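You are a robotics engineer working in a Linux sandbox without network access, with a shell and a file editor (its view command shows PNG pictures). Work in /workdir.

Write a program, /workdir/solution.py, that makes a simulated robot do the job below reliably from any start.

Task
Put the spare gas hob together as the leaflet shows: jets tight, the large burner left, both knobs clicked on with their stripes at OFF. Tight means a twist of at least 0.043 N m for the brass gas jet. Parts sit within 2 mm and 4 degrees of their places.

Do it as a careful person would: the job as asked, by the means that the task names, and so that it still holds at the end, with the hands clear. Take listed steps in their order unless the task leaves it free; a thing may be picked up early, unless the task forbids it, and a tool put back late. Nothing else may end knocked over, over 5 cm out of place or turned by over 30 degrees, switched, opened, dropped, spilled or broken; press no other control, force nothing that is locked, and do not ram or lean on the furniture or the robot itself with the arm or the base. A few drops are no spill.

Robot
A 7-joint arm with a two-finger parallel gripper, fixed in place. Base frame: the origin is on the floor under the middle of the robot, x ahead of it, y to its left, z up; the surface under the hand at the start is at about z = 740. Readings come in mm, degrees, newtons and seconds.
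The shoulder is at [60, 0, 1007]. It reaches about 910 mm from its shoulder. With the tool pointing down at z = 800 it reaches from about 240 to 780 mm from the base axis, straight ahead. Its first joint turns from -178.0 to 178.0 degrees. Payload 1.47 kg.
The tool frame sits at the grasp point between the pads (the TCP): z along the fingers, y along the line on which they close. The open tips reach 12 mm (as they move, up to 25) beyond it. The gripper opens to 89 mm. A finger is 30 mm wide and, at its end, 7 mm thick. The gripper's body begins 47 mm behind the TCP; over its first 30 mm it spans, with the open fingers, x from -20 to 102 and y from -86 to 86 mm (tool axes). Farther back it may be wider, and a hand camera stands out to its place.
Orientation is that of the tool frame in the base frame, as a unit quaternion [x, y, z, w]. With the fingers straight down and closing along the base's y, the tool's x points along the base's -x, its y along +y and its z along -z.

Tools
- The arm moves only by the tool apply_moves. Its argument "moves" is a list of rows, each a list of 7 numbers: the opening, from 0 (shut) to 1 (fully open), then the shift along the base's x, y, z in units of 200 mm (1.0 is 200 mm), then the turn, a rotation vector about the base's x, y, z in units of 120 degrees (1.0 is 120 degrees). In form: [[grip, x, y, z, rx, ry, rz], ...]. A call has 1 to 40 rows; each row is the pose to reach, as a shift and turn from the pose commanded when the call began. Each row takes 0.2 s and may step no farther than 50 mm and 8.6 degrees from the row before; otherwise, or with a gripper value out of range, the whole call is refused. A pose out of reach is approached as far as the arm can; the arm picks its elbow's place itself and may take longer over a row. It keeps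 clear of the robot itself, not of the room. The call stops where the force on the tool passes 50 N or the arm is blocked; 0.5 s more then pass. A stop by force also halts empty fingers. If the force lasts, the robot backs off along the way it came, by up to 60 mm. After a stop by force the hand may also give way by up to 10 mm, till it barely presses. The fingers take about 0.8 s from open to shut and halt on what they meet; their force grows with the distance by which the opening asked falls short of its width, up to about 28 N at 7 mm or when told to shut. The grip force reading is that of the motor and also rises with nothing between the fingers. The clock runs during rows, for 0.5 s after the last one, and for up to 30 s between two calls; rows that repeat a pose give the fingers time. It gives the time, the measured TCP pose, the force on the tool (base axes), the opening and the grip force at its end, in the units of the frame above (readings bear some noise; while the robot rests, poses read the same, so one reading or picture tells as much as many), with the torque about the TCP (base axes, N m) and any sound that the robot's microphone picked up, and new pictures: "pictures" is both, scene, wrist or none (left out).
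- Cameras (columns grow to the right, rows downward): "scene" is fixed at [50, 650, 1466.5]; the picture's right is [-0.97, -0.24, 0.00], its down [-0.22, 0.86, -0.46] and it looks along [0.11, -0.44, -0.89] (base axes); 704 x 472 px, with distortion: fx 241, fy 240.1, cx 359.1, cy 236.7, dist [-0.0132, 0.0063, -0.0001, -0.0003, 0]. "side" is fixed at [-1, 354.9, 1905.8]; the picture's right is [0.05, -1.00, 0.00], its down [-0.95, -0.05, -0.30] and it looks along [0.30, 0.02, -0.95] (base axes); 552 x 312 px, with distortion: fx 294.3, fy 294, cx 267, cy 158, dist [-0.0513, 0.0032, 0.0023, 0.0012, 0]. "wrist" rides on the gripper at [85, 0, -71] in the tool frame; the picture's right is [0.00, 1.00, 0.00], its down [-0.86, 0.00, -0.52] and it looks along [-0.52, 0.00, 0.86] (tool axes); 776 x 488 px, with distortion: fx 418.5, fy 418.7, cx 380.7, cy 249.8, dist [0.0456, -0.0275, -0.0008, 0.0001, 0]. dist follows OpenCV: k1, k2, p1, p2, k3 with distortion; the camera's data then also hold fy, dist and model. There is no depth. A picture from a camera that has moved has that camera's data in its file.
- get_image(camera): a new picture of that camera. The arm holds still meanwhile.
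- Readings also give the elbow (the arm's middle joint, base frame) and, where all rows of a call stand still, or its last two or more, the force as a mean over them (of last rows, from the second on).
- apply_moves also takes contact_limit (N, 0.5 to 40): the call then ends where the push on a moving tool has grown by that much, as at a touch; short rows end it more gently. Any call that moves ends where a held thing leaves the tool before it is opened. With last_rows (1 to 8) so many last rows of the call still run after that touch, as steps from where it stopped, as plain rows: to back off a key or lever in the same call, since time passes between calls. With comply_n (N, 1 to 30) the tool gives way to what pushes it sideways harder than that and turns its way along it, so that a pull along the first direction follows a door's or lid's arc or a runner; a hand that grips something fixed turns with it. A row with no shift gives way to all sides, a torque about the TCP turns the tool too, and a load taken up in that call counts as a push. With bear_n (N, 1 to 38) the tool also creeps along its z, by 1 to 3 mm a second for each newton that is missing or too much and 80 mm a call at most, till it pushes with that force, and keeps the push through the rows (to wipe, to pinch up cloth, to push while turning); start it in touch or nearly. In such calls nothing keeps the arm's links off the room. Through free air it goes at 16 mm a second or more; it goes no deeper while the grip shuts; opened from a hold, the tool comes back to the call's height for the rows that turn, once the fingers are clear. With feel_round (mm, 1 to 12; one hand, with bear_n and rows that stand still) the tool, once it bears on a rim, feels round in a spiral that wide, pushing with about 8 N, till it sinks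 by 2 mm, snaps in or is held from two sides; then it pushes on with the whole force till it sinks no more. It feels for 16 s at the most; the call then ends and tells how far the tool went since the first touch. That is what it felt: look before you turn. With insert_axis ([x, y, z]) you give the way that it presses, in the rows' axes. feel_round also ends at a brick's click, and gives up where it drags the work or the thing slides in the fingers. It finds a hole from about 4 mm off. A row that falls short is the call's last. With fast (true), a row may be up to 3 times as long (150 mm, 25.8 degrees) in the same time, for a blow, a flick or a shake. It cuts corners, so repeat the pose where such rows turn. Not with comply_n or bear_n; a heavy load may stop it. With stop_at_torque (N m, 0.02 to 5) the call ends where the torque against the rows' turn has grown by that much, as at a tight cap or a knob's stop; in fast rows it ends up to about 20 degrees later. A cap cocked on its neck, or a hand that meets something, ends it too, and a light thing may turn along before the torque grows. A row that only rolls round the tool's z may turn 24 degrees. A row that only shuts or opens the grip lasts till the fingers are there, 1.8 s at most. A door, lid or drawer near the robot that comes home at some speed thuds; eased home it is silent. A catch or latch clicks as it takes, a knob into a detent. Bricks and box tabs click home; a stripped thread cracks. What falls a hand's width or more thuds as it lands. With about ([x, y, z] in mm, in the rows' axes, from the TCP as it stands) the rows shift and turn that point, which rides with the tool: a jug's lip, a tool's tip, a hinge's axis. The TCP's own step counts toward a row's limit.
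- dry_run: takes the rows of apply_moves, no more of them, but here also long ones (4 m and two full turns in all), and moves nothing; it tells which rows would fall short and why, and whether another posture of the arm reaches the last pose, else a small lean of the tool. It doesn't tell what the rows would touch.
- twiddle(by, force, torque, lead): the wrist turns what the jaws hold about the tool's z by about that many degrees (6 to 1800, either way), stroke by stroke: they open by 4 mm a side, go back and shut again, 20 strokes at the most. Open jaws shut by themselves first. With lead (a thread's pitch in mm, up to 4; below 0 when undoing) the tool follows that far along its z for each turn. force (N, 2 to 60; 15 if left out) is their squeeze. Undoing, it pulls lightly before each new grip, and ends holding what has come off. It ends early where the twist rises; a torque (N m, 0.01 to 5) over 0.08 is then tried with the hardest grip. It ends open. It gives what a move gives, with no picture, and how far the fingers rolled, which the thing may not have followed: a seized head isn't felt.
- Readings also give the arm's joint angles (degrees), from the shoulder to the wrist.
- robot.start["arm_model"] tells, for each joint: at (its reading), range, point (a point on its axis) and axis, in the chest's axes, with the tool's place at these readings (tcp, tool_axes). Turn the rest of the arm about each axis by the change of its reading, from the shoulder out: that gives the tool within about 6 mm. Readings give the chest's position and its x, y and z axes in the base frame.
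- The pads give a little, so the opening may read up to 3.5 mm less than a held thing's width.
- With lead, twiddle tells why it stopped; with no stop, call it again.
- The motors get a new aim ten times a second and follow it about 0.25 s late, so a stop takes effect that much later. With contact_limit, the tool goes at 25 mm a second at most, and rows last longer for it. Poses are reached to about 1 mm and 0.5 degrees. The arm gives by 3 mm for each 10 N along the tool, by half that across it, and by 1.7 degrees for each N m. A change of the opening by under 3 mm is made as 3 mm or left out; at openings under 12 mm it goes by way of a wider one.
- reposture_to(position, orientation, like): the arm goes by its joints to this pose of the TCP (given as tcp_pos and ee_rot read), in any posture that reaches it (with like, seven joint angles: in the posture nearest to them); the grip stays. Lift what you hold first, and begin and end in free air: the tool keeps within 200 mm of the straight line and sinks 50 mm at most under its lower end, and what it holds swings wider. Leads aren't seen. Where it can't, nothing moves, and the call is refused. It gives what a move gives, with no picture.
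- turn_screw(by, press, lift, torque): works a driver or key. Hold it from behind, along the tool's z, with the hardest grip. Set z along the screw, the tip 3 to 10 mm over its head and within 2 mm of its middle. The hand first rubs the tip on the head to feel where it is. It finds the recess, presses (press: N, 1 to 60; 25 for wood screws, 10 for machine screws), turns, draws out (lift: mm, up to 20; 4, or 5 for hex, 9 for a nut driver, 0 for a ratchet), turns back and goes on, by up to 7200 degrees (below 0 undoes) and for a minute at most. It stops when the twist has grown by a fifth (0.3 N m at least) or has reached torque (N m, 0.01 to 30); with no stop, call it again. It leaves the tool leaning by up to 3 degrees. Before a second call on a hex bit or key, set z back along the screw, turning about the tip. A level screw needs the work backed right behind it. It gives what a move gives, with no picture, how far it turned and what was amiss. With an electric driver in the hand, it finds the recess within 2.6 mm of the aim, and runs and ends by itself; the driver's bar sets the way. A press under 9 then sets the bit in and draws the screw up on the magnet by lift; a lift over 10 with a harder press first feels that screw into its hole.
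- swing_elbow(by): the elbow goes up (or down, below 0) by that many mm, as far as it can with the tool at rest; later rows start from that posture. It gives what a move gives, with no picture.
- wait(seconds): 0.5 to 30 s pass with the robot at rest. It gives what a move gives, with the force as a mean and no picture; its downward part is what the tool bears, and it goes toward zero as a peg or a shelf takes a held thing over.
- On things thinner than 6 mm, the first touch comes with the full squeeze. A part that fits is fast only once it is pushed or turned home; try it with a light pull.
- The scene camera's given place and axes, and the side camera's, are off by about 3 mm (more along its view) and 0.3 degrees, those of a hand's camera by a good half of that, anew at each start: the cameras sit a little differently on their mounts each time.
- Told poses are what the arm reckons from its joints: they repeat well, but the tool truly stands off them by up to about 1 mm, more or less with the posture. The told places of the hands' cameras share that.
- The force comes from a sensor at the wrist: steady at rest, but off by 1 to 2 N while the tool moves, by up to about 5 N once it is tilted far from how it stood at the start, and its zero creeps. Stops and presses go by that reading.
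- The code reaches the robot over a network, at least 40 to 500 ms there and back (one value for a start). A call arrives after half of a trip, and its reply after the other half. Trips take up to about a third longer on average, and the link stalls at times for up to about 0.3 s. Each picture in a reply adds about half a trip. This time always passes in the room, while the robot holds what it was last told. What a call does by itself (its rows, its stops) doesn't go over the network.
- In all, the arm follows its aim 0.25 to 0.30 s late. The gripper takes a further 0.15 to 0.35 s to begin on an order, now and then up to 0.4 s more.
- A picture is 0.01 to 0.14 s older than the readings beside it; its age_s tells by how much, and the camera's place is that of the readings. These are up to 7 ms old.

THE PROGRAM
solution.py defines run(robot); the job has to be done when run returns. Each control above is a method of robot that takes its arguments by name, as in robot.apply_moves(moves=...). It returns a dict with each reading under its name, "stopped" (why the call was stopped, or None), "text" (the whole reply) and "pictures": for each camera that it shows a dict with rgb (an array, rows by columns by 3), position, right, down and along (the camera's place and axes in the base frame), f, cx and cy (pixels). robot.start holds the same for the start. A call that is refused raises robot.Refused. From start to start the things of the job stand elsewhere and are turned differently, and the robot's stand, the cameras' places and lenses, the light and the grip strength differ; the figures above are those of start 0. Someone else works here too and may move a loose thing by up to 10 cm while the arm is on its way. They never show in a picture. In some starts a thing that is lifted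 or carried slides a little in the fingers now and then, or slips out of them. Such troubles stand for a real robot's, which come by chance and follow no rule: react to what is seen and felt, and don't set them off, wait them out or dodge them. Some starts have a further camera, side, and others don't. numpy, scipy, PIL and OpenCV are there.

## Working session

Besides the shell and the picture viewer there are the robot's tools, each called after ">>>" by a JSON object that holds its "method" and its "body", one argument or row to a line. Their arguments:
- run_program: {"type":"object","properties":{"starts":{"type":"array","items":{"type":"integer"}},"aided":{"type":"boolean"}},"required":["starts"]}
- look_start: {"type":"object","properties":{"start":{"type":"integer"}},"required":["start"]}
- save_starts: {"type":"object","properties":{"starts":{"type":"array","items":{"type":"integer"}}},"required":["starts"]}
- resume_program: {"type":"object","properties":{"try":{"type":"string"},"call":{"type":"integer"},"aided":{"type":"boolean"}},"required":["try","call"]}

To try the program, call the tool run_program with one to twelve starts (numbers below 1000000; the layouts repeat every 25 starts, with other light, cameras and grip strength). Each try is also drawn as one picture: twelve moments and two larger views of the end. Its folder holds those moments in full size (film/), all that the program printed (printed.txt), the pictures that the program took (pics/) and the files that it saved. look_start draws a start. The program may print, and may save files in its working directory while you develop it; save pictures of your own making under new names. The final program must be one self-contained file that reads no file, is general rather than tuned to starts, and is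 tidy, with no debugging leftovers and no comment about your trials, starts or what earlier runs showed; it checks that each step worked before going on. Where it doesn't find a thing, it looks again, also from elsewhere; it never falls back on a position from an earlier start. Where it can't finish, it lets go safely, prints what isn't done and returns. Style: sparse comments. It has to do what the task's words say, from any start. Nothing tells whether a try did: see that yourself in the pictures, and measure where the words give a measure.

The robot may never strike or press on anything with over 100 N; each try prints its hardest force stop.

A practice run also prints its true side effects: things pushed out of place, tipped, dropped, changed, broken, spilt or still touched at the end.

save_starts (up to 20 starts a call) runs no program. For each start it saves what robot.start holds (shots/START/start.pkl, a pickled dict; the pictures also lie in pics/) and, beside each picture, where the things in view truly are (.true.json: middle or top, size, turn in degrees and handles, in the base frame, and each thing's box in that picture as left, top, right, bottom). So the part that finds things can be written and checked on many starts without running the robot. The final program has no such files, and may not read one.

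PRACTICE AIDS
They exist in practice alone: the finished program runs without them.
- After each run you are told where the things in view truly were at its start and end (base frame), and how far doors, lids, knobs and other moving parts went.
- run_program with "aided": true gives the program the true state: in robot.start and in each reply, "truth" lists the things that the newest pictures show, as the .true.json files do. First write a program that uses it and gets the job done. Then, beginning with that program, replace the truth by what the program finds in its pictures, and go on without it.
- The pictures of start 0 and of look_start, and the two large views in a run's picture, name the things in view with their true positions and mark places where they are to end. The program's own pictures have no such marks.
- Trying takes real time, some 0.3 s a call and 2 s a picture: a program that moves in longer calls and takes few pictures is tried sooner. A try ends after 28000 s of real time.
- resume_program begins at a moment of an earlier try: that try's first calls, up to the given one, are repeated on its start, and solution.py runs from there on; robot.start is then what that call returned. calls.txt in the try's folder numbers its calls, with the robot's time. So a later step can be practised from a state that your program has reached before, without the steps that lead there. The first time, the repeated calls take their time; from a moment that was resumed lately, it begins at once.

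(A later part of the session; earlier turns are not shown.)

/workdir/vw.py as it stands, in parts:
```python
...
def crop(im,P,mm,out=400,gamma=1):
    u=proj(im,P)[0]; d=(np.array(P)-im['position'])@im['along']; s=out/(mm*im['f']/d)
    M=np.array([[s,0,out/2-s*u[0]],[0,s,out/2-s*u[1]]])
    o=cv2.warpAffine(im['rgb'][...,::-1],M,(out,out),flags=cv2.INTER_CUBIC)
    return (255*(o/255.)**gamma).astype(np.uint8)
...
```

View /workdir/runs/058_start64004/film.png

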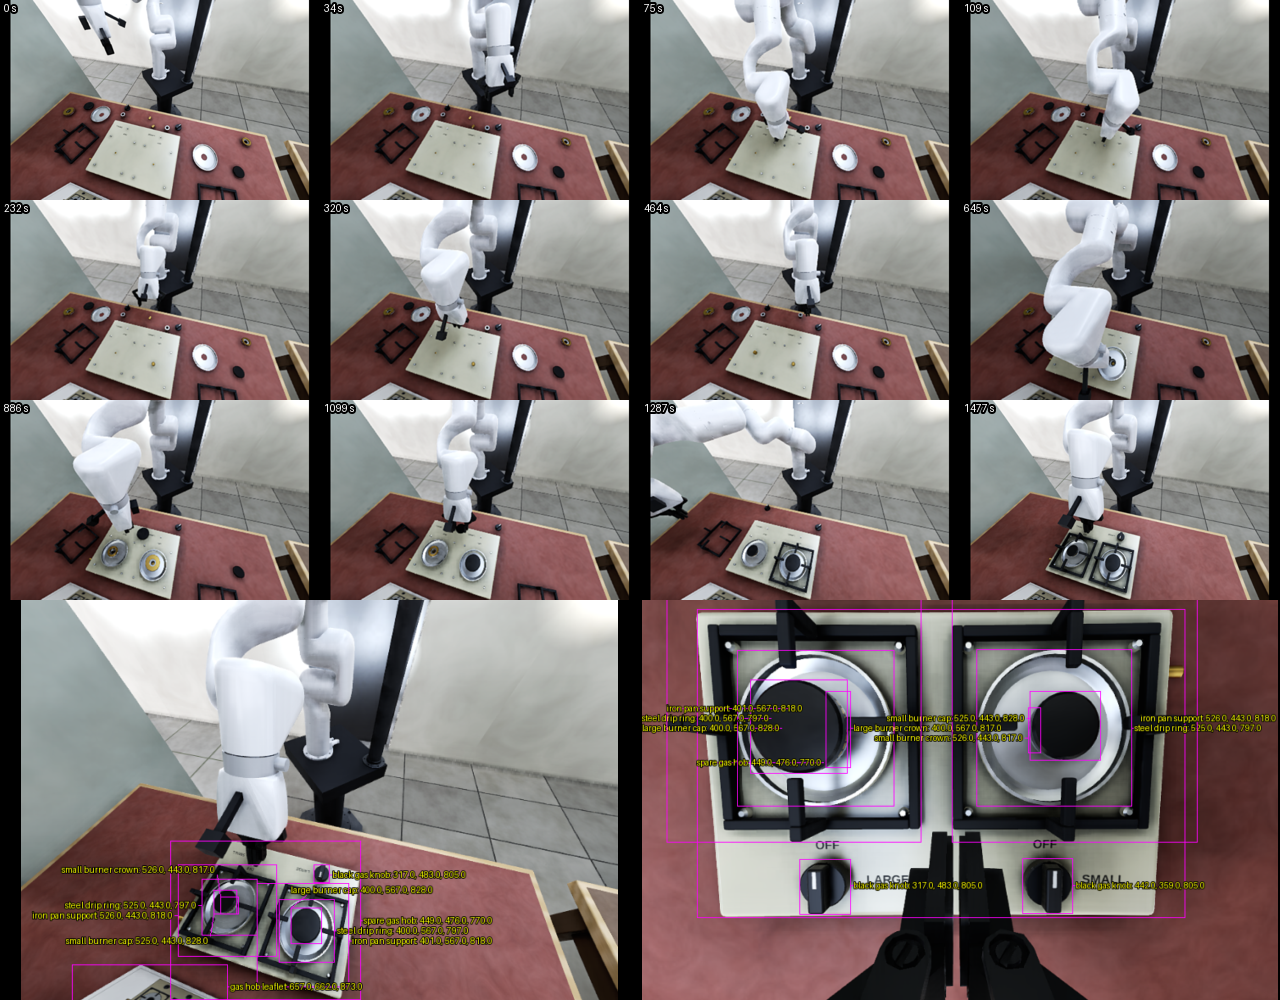

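View /workdir/runs/058_start68011/film.png

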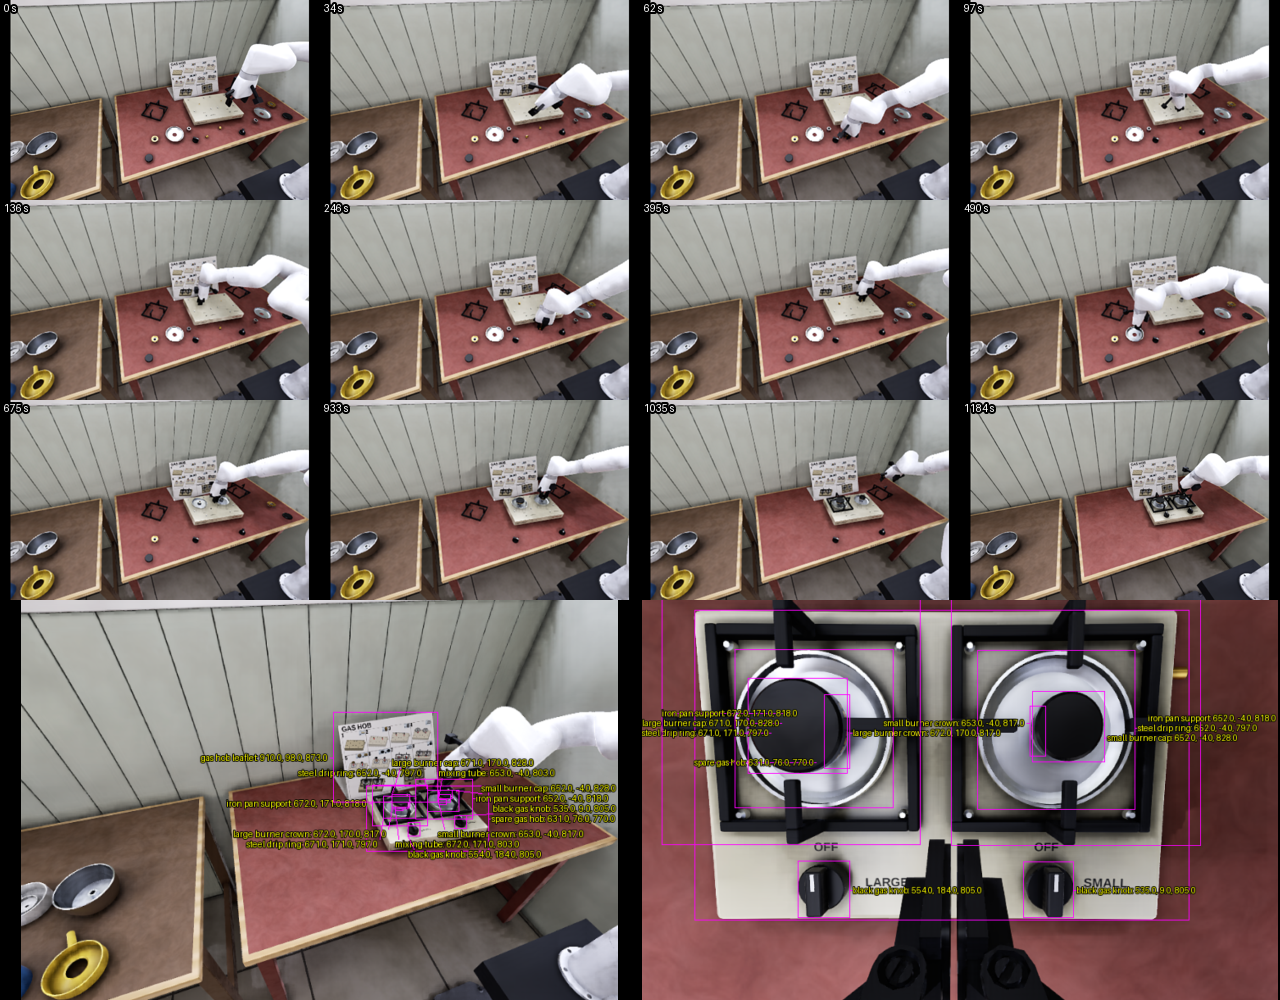

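```bash
cd /workdir; ls runs/058_start64004/pics | tail -8; ls runs/058_start64004/pics | wc -l; tail -5 runs/058_start64004/calls.txt
```

```text
756_wrist.json
756_wrist.png
759_wrist.json
759_wrist.png
763_wrist.json
763_wrist.png
773_wrist.json
773_wrist.png
324
714 1473.1 s apply_moves
715 1474.1 s apply_moves
716 1475.2 s apply_moves
717 1476.6 s apply_moves
718 1476.8 s get_image
```

```bash
cd /workdir && python3 -c "
from PIL import Image, ImageDraw
import glob
ds=[d for d in sorted(glob.glob('runs/058_*')) if not d.endswith(('64004','68011'))]
for k,part in enumerate((ds[:4],ds[4:7],ds[7:])):
    M=Image.new('RGB',(1920,1200))
    for i,d in enumerate(part):
        im=Image.open(d+'/film.png').convert('RGB').crop((640,600,1280,1000)).resize((960,600),Image.LANCZOS)
        ImageDraw.Draw(im).text((5,580),d,fill=(255,255,255))
        M.paste(im,((i%2)*960,(i//2)*600))
    M.save(f'ends058_{k}.png')
"
for d in runs/058_*; do cmp $d/solution.py solution.py; done; echo compared
```

```text
compared
```

View /workdir/ends058_0.png

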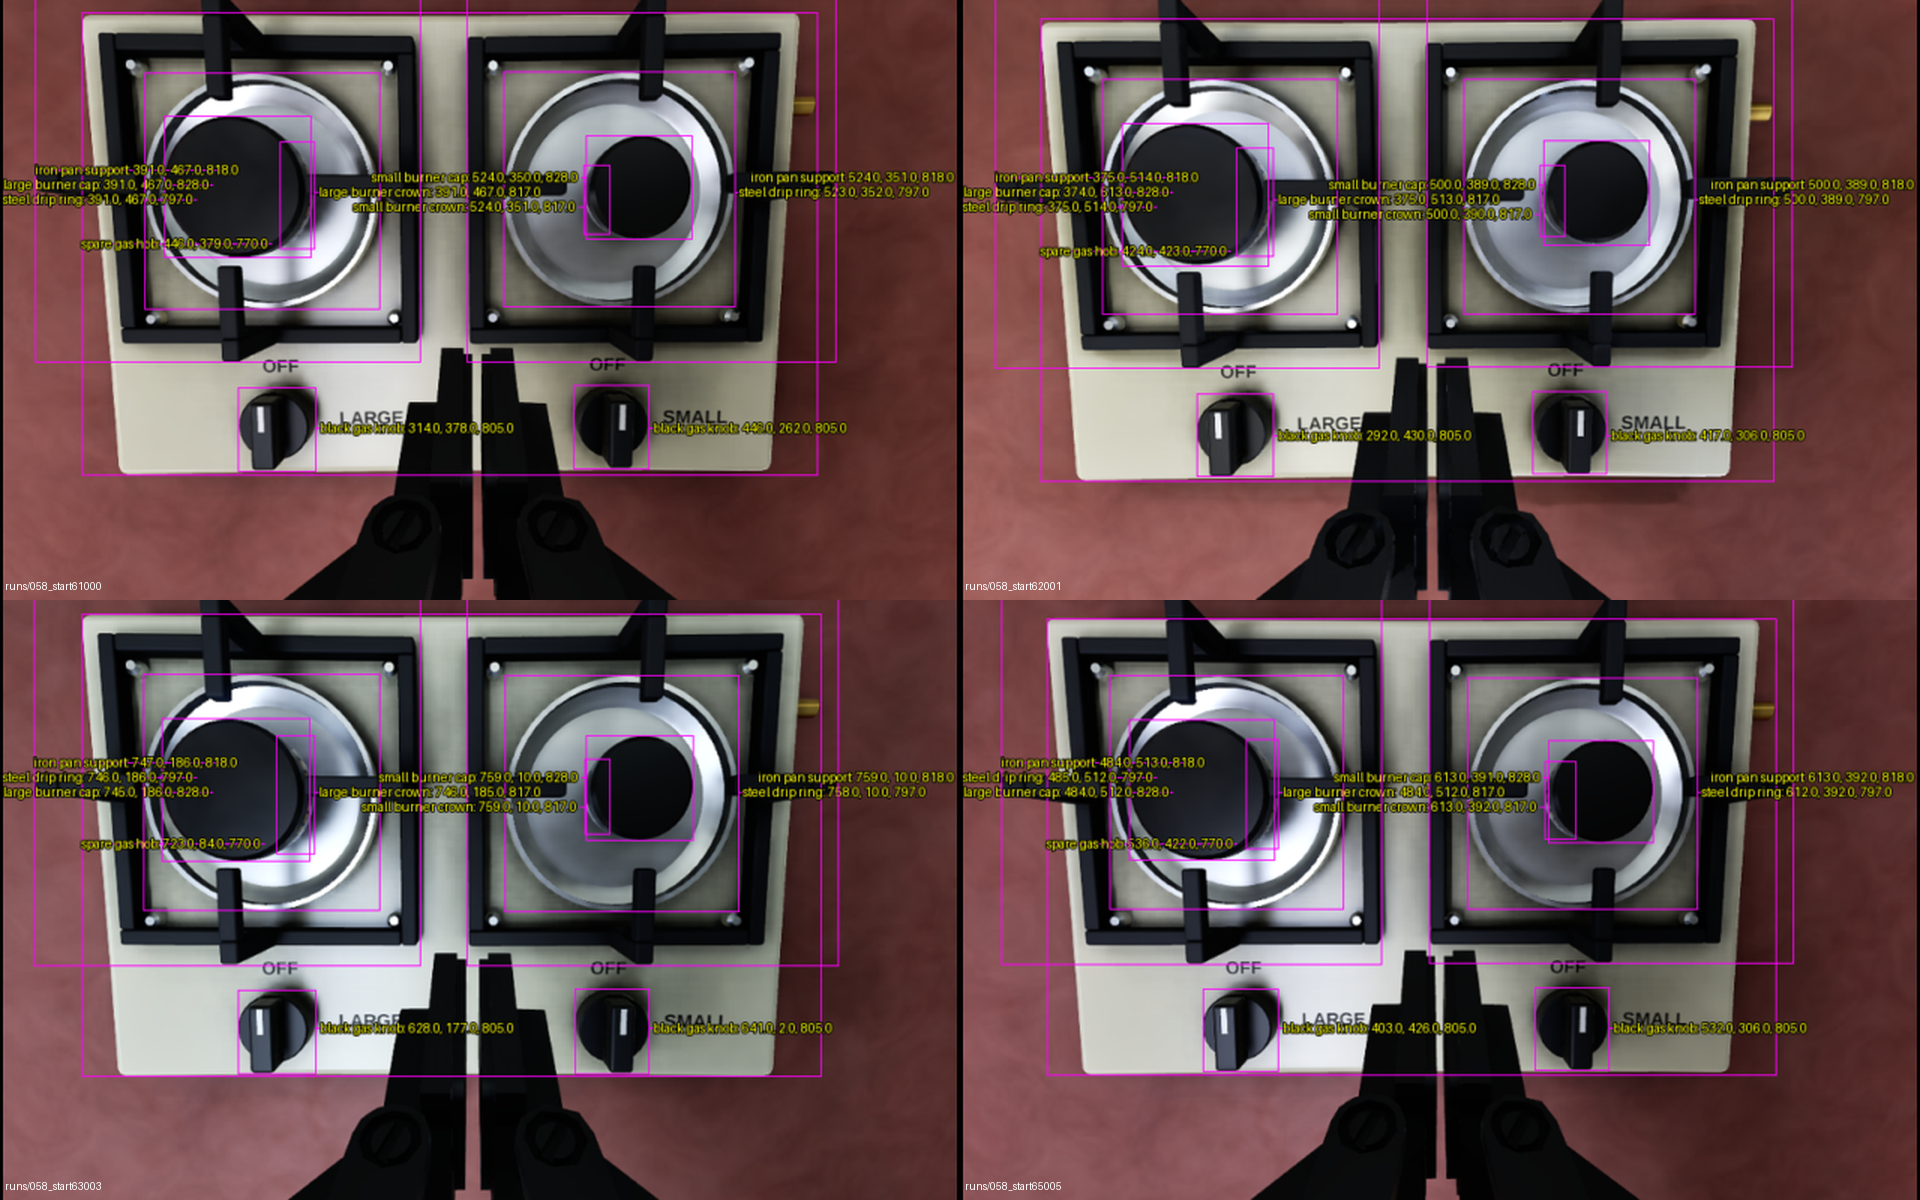

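View /workdir/ends058_1.png

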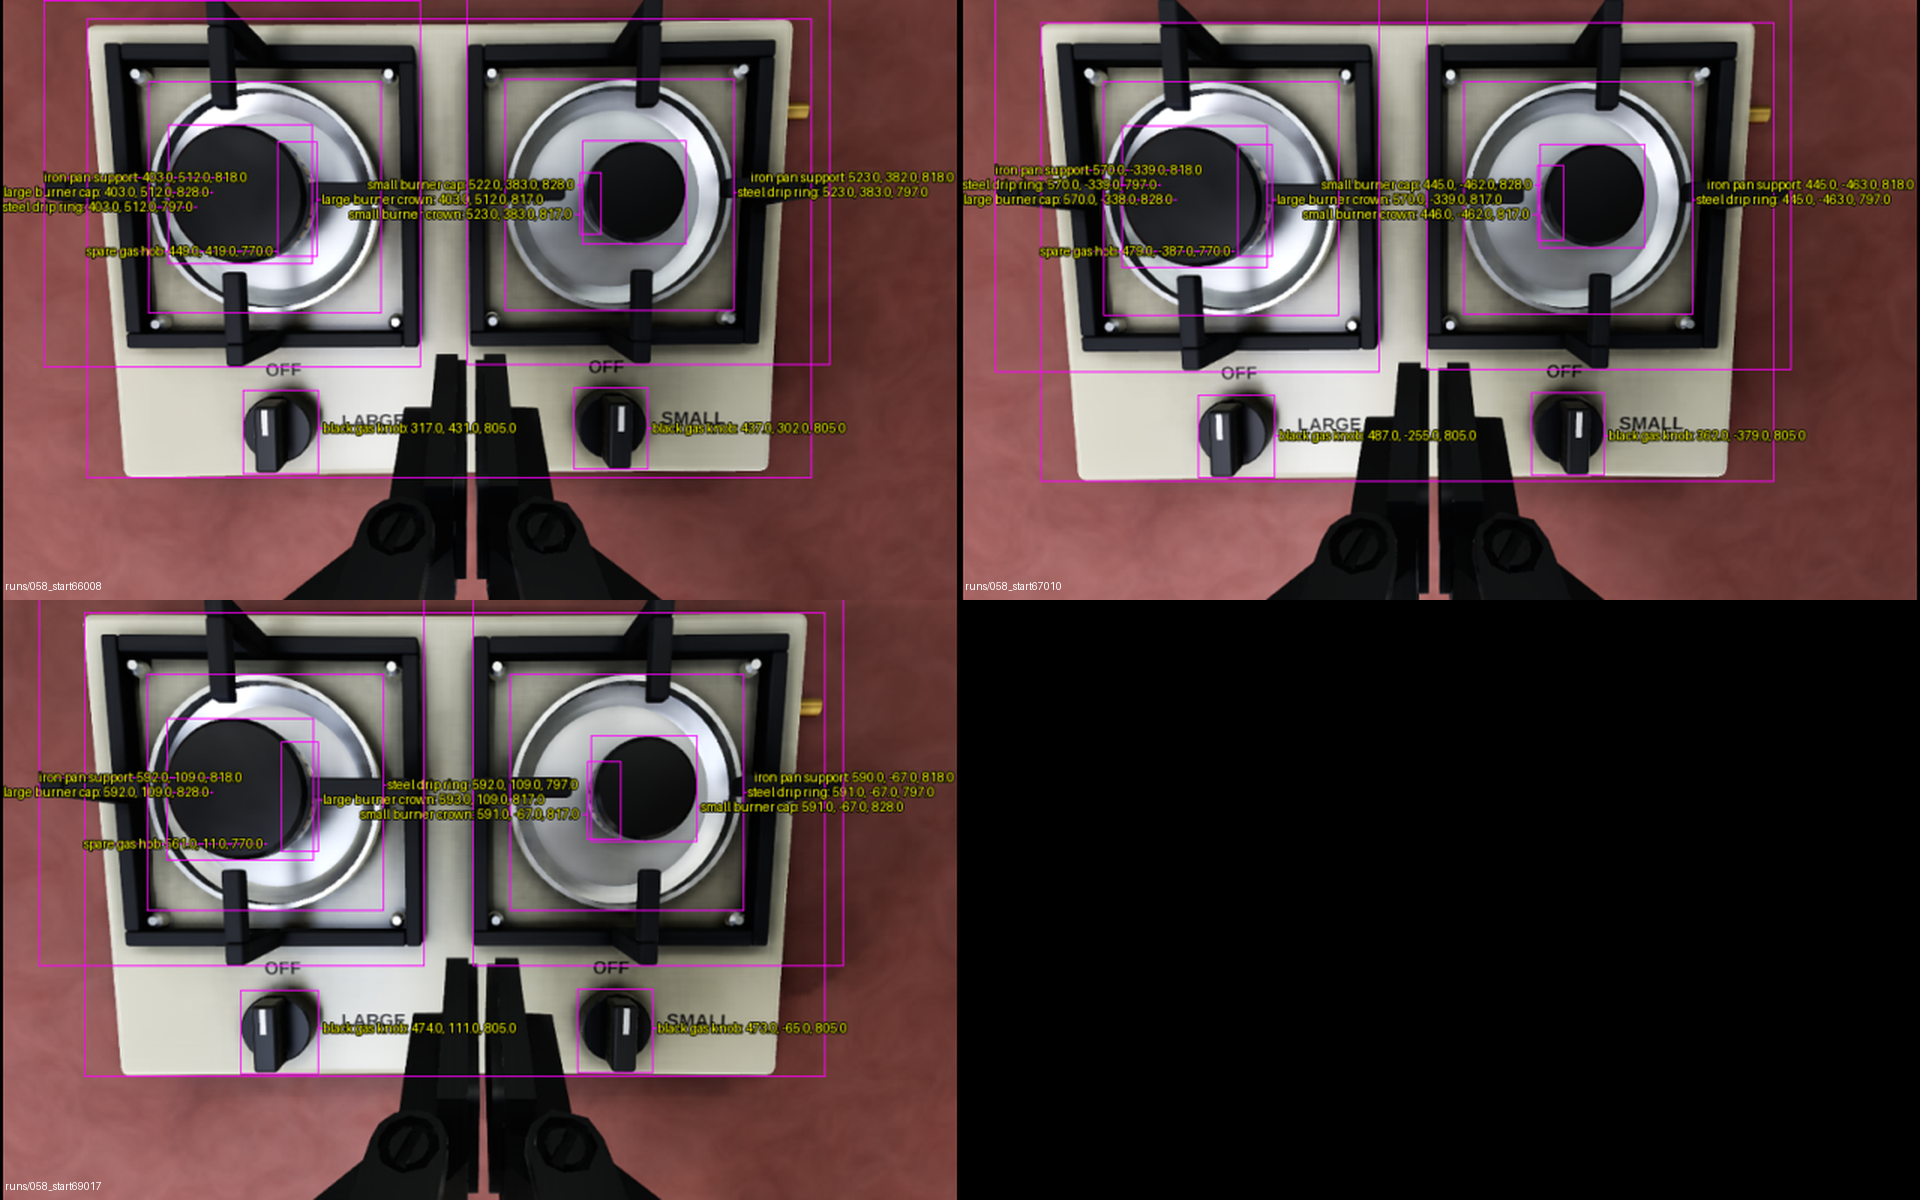

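View /workdir/ends058_2.png

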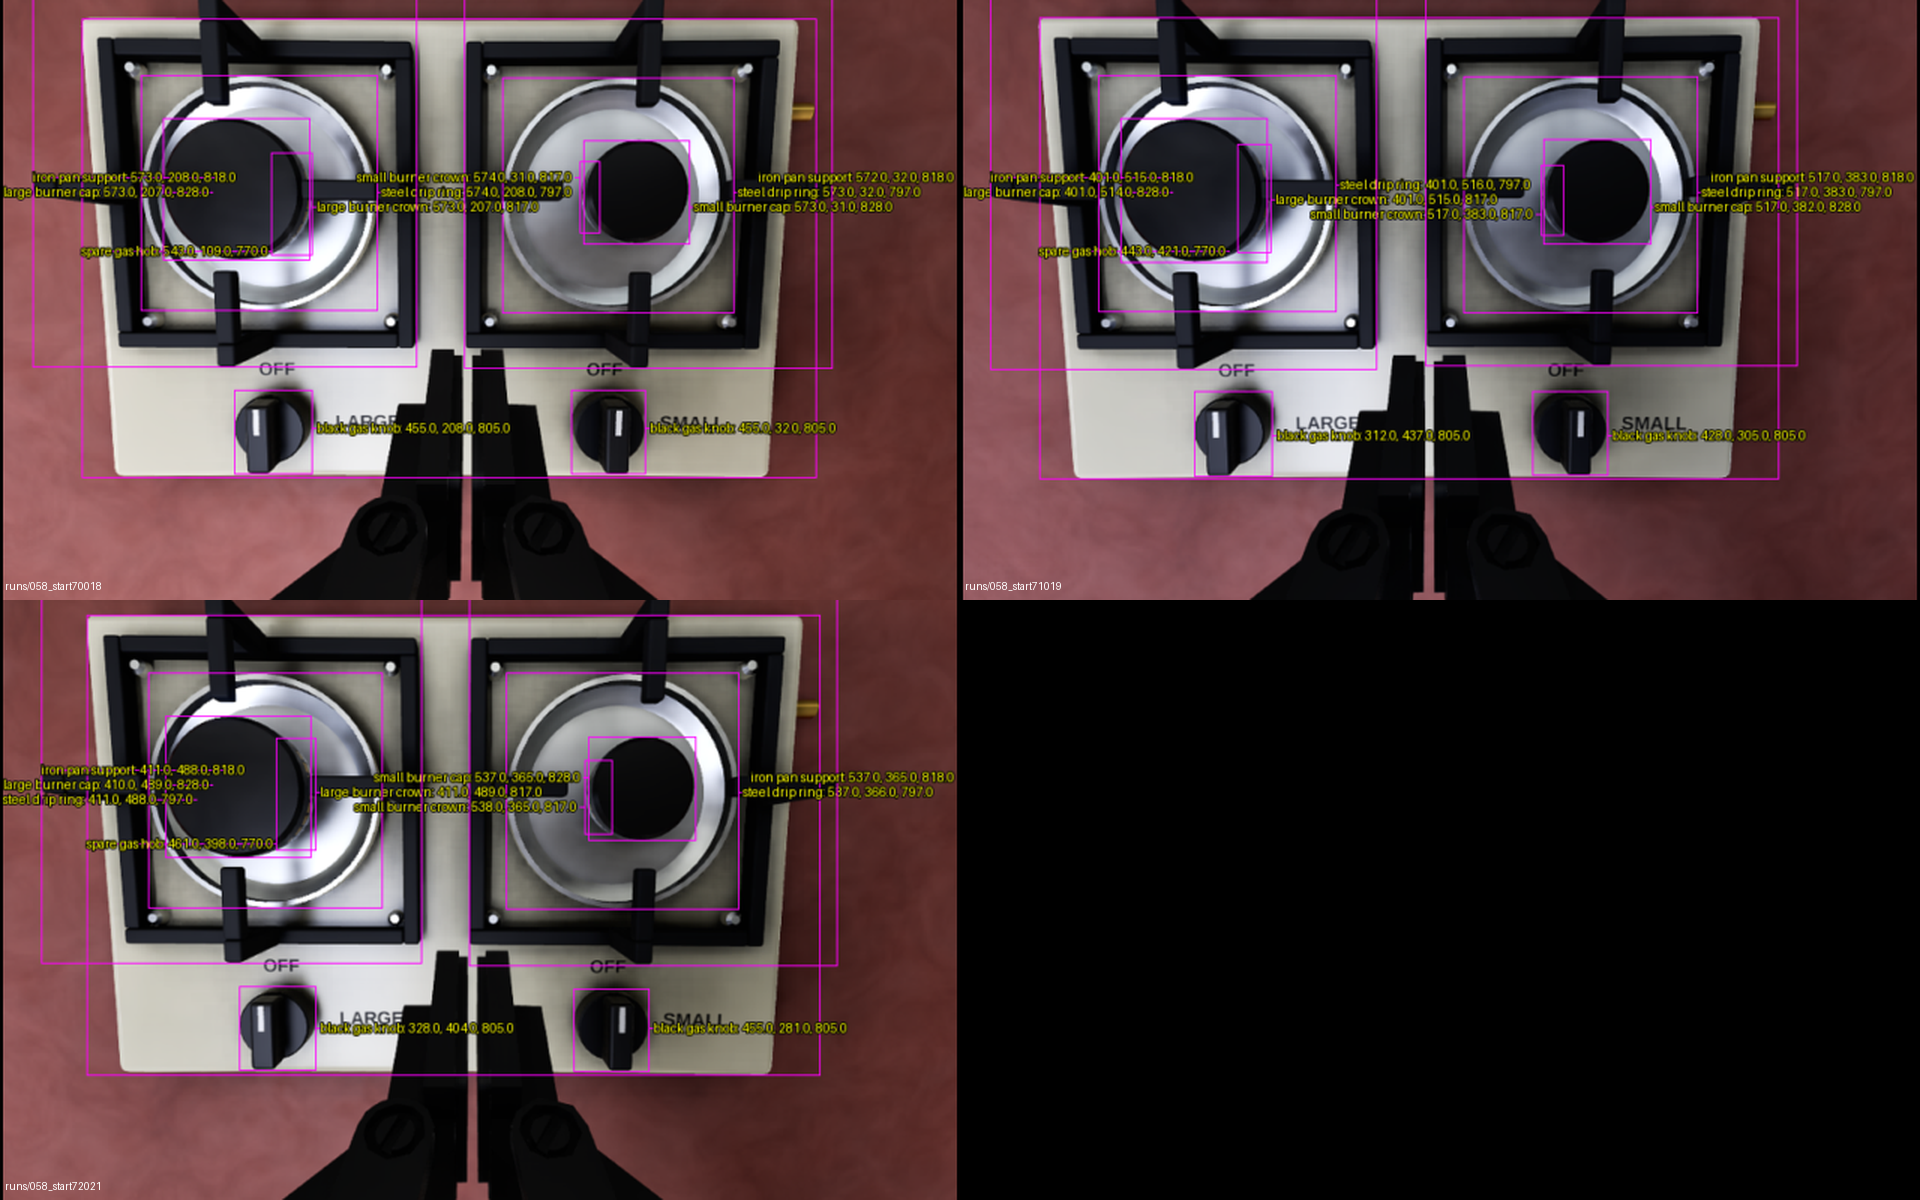

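```bash
cd /workdir && cat > end058.py <<'EOF'
import numpy as np
from scipy.optimize import least_squares
# left: support, ring, crown, cap, knob; right: the same (true middles from the end views, rounded to 1 mm)
D={61000:"391 467;391 467;391 467;391 467;314 378;524 351;523 352;524 351;524 350;446 262",
62001:"375 514;375 514;375 513;374 513;292 430;500 389;500 389;500 390;500 389;417 306",
63003:"747 186;746 186;746 185;745 186;628 177;759 10;758 10;759 10;759 10;641 2",
64004:"401 567;400 567;400 567;400 567;317 483;526 443;525 443;526 443;525 443;442 359",
65005:"484 513;485 512;484 512;484 512;403 426;613 392;612 392;613 392;613 391;532 306",
66008:"403 512;403 512;403 512;403 512;317 431;523 382;523 383;523 383;522 383;437 302",
67010:"570 -339;570 -339;570 -339;570 -338;487 -255;445 -463;445 -463;446 -462;445 -462;362 -379",
68011:"672 171;671 171;672 170;671 170;554 184;652 -4;652 -4;653 -4;652 -4;535 9",
69017:"592 109;592 109;593 109;592 109;474 111;590 -67;591 -67;591 -67;591 -67;473 -65",
70018:"573 208;574 208;573 207;573 207;455 208;572 32;573 32;574 31;573 31;455 32",
71019:"401 515;401 516;401 515;401 514;312 437;517 383;517 383;517 383;517 382;428 305",
72021:"411 488;411 488;411 489;410 489;328 404;537 365;537 366;538 365;537 365;455 281"}
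N=[s+' '+n for s in 'LR' for n in ('support','ring','crown','cap','knob')]
W=np.array([(x,-118 if i==4 else 0) for x in (-88,88) for i in range(5)],float)
for st,s in D.items():
    X=np.array([q.split() for q in s.split(';')],float)
    def f(p):
        c,s_=np.cos(p[2]),np.sin(p[2]);return W@np.array([[c,s_],[-s_,c]])+p[:2]-X
    d=X[9]-X[4];p0=[*(X[0]+X[5])/2,np.arctan2(d[1],d[0])]
    out=[]
    for fixed in ([4,9,0,5],[4,9,0,5,2,7]):
        p=least_squares(lambda p:f(p)[fixed].ravel(),p0).x
        e=np.hypot(*f(p).T);out.append([(N[j],round(float(e[j]),1)) for j in np.argsort(-e)[:2]])
    print(st,*out)
EOF
python3 end058.py
python3 -m py_compile solution.py && grep -nE "open\(|pickle|truth|imwrite|\.save\(" solution.py; grep -n "#" solution.py | head -60
```

```text
61000 [('R ring', 1.3), ('R cap', 1.0)] [('R ring', 1.2), ('R cap', 1.1)]
62001 [('L cap', 1.4), ('L crown', 0.7)] [('L cap', 1.2), ('R support', 0.6)]
63003 [('L cap', 1.4), ('R ring', 0.9)] [('L cap', 1.4), ('R ring', 0.8)]
64004 [('L ring', 0.7), ('L crown', 0.7)] [('L ring', 0.5), ('L crown', 0.5)]
65005 [('R cap', 1.3), ('L ring', 1.1)] [('R cap', 1.2), ('L ring', 1.0)]
66008 [('R cap', 1.2), ('L support', 0.7)] [('R cap', 1.1), ('R support', 0.7)]
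67010 [('R crown', 1.3), ('L cap', 1.0)] [('R crown', 1.1), ('R cap', 0.8)]
68011 [('L cap', 1.1), ('L crown', 1.0)] [('L cap', 1.1), ('L ring', 0.8)]
69017 [('L crown', 0.8), ('R crown', 0.8)] [('L knob', 0.7), ('R knob', 0.7)]
70018 [('R crown', 1.7), ('L ring', 1.1)] [('R crown', 1.3), ('L ring', 1.0)]
71019 [('L cap', 1.1), ('L ring', 1.0)] [('L cap', 1.1), ('L ring', 0.9)]
72021 [('L cap', 1.3), ('R crown', 1.1)] [('L cap', 1.4), ('R crown', 1.0)]
19:# Hob frame: origin on its top midway between the studs, x to the right, y to the back.
453:# An outline is a table of edge points: place, direction (with the outside on its right), how far the wall drops
454:# from that edge where it looks the same as the top, and +1 or -1 where outside is the brighter or darker side.
506:# seat: height of the fitted part's foot over the hob; width: what the fingers hold;
507:# circles and bands (material, radii): how it looks in the plane at height `face`.
850:# Per kind of part. tips: height of the finger tips over its foot; room: for each open finger;
851:# entry, short: how high over its seat it may first touch and may stay;
852:# score, match: the least that counts as the part in a close picture, upright and in any attitude;
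853:# band: from where to where its widest wall reaches; lying: its tilt once it has fallen over;
854:# topple: the tilt from which it still drops upright; cover: the part that hides it or holds it captive.
864:# width: of what the fingers take; ready: the part may be fitted from this grip.
972:    # Places
1020:        leaflet = np.minimum(300 - abs(x), (y - 150 - .35 * z) / 3)  # its foremost possible place, so it counts less
1023:    # Looking
1264:    # Gripping
1448:    # Fitting
```

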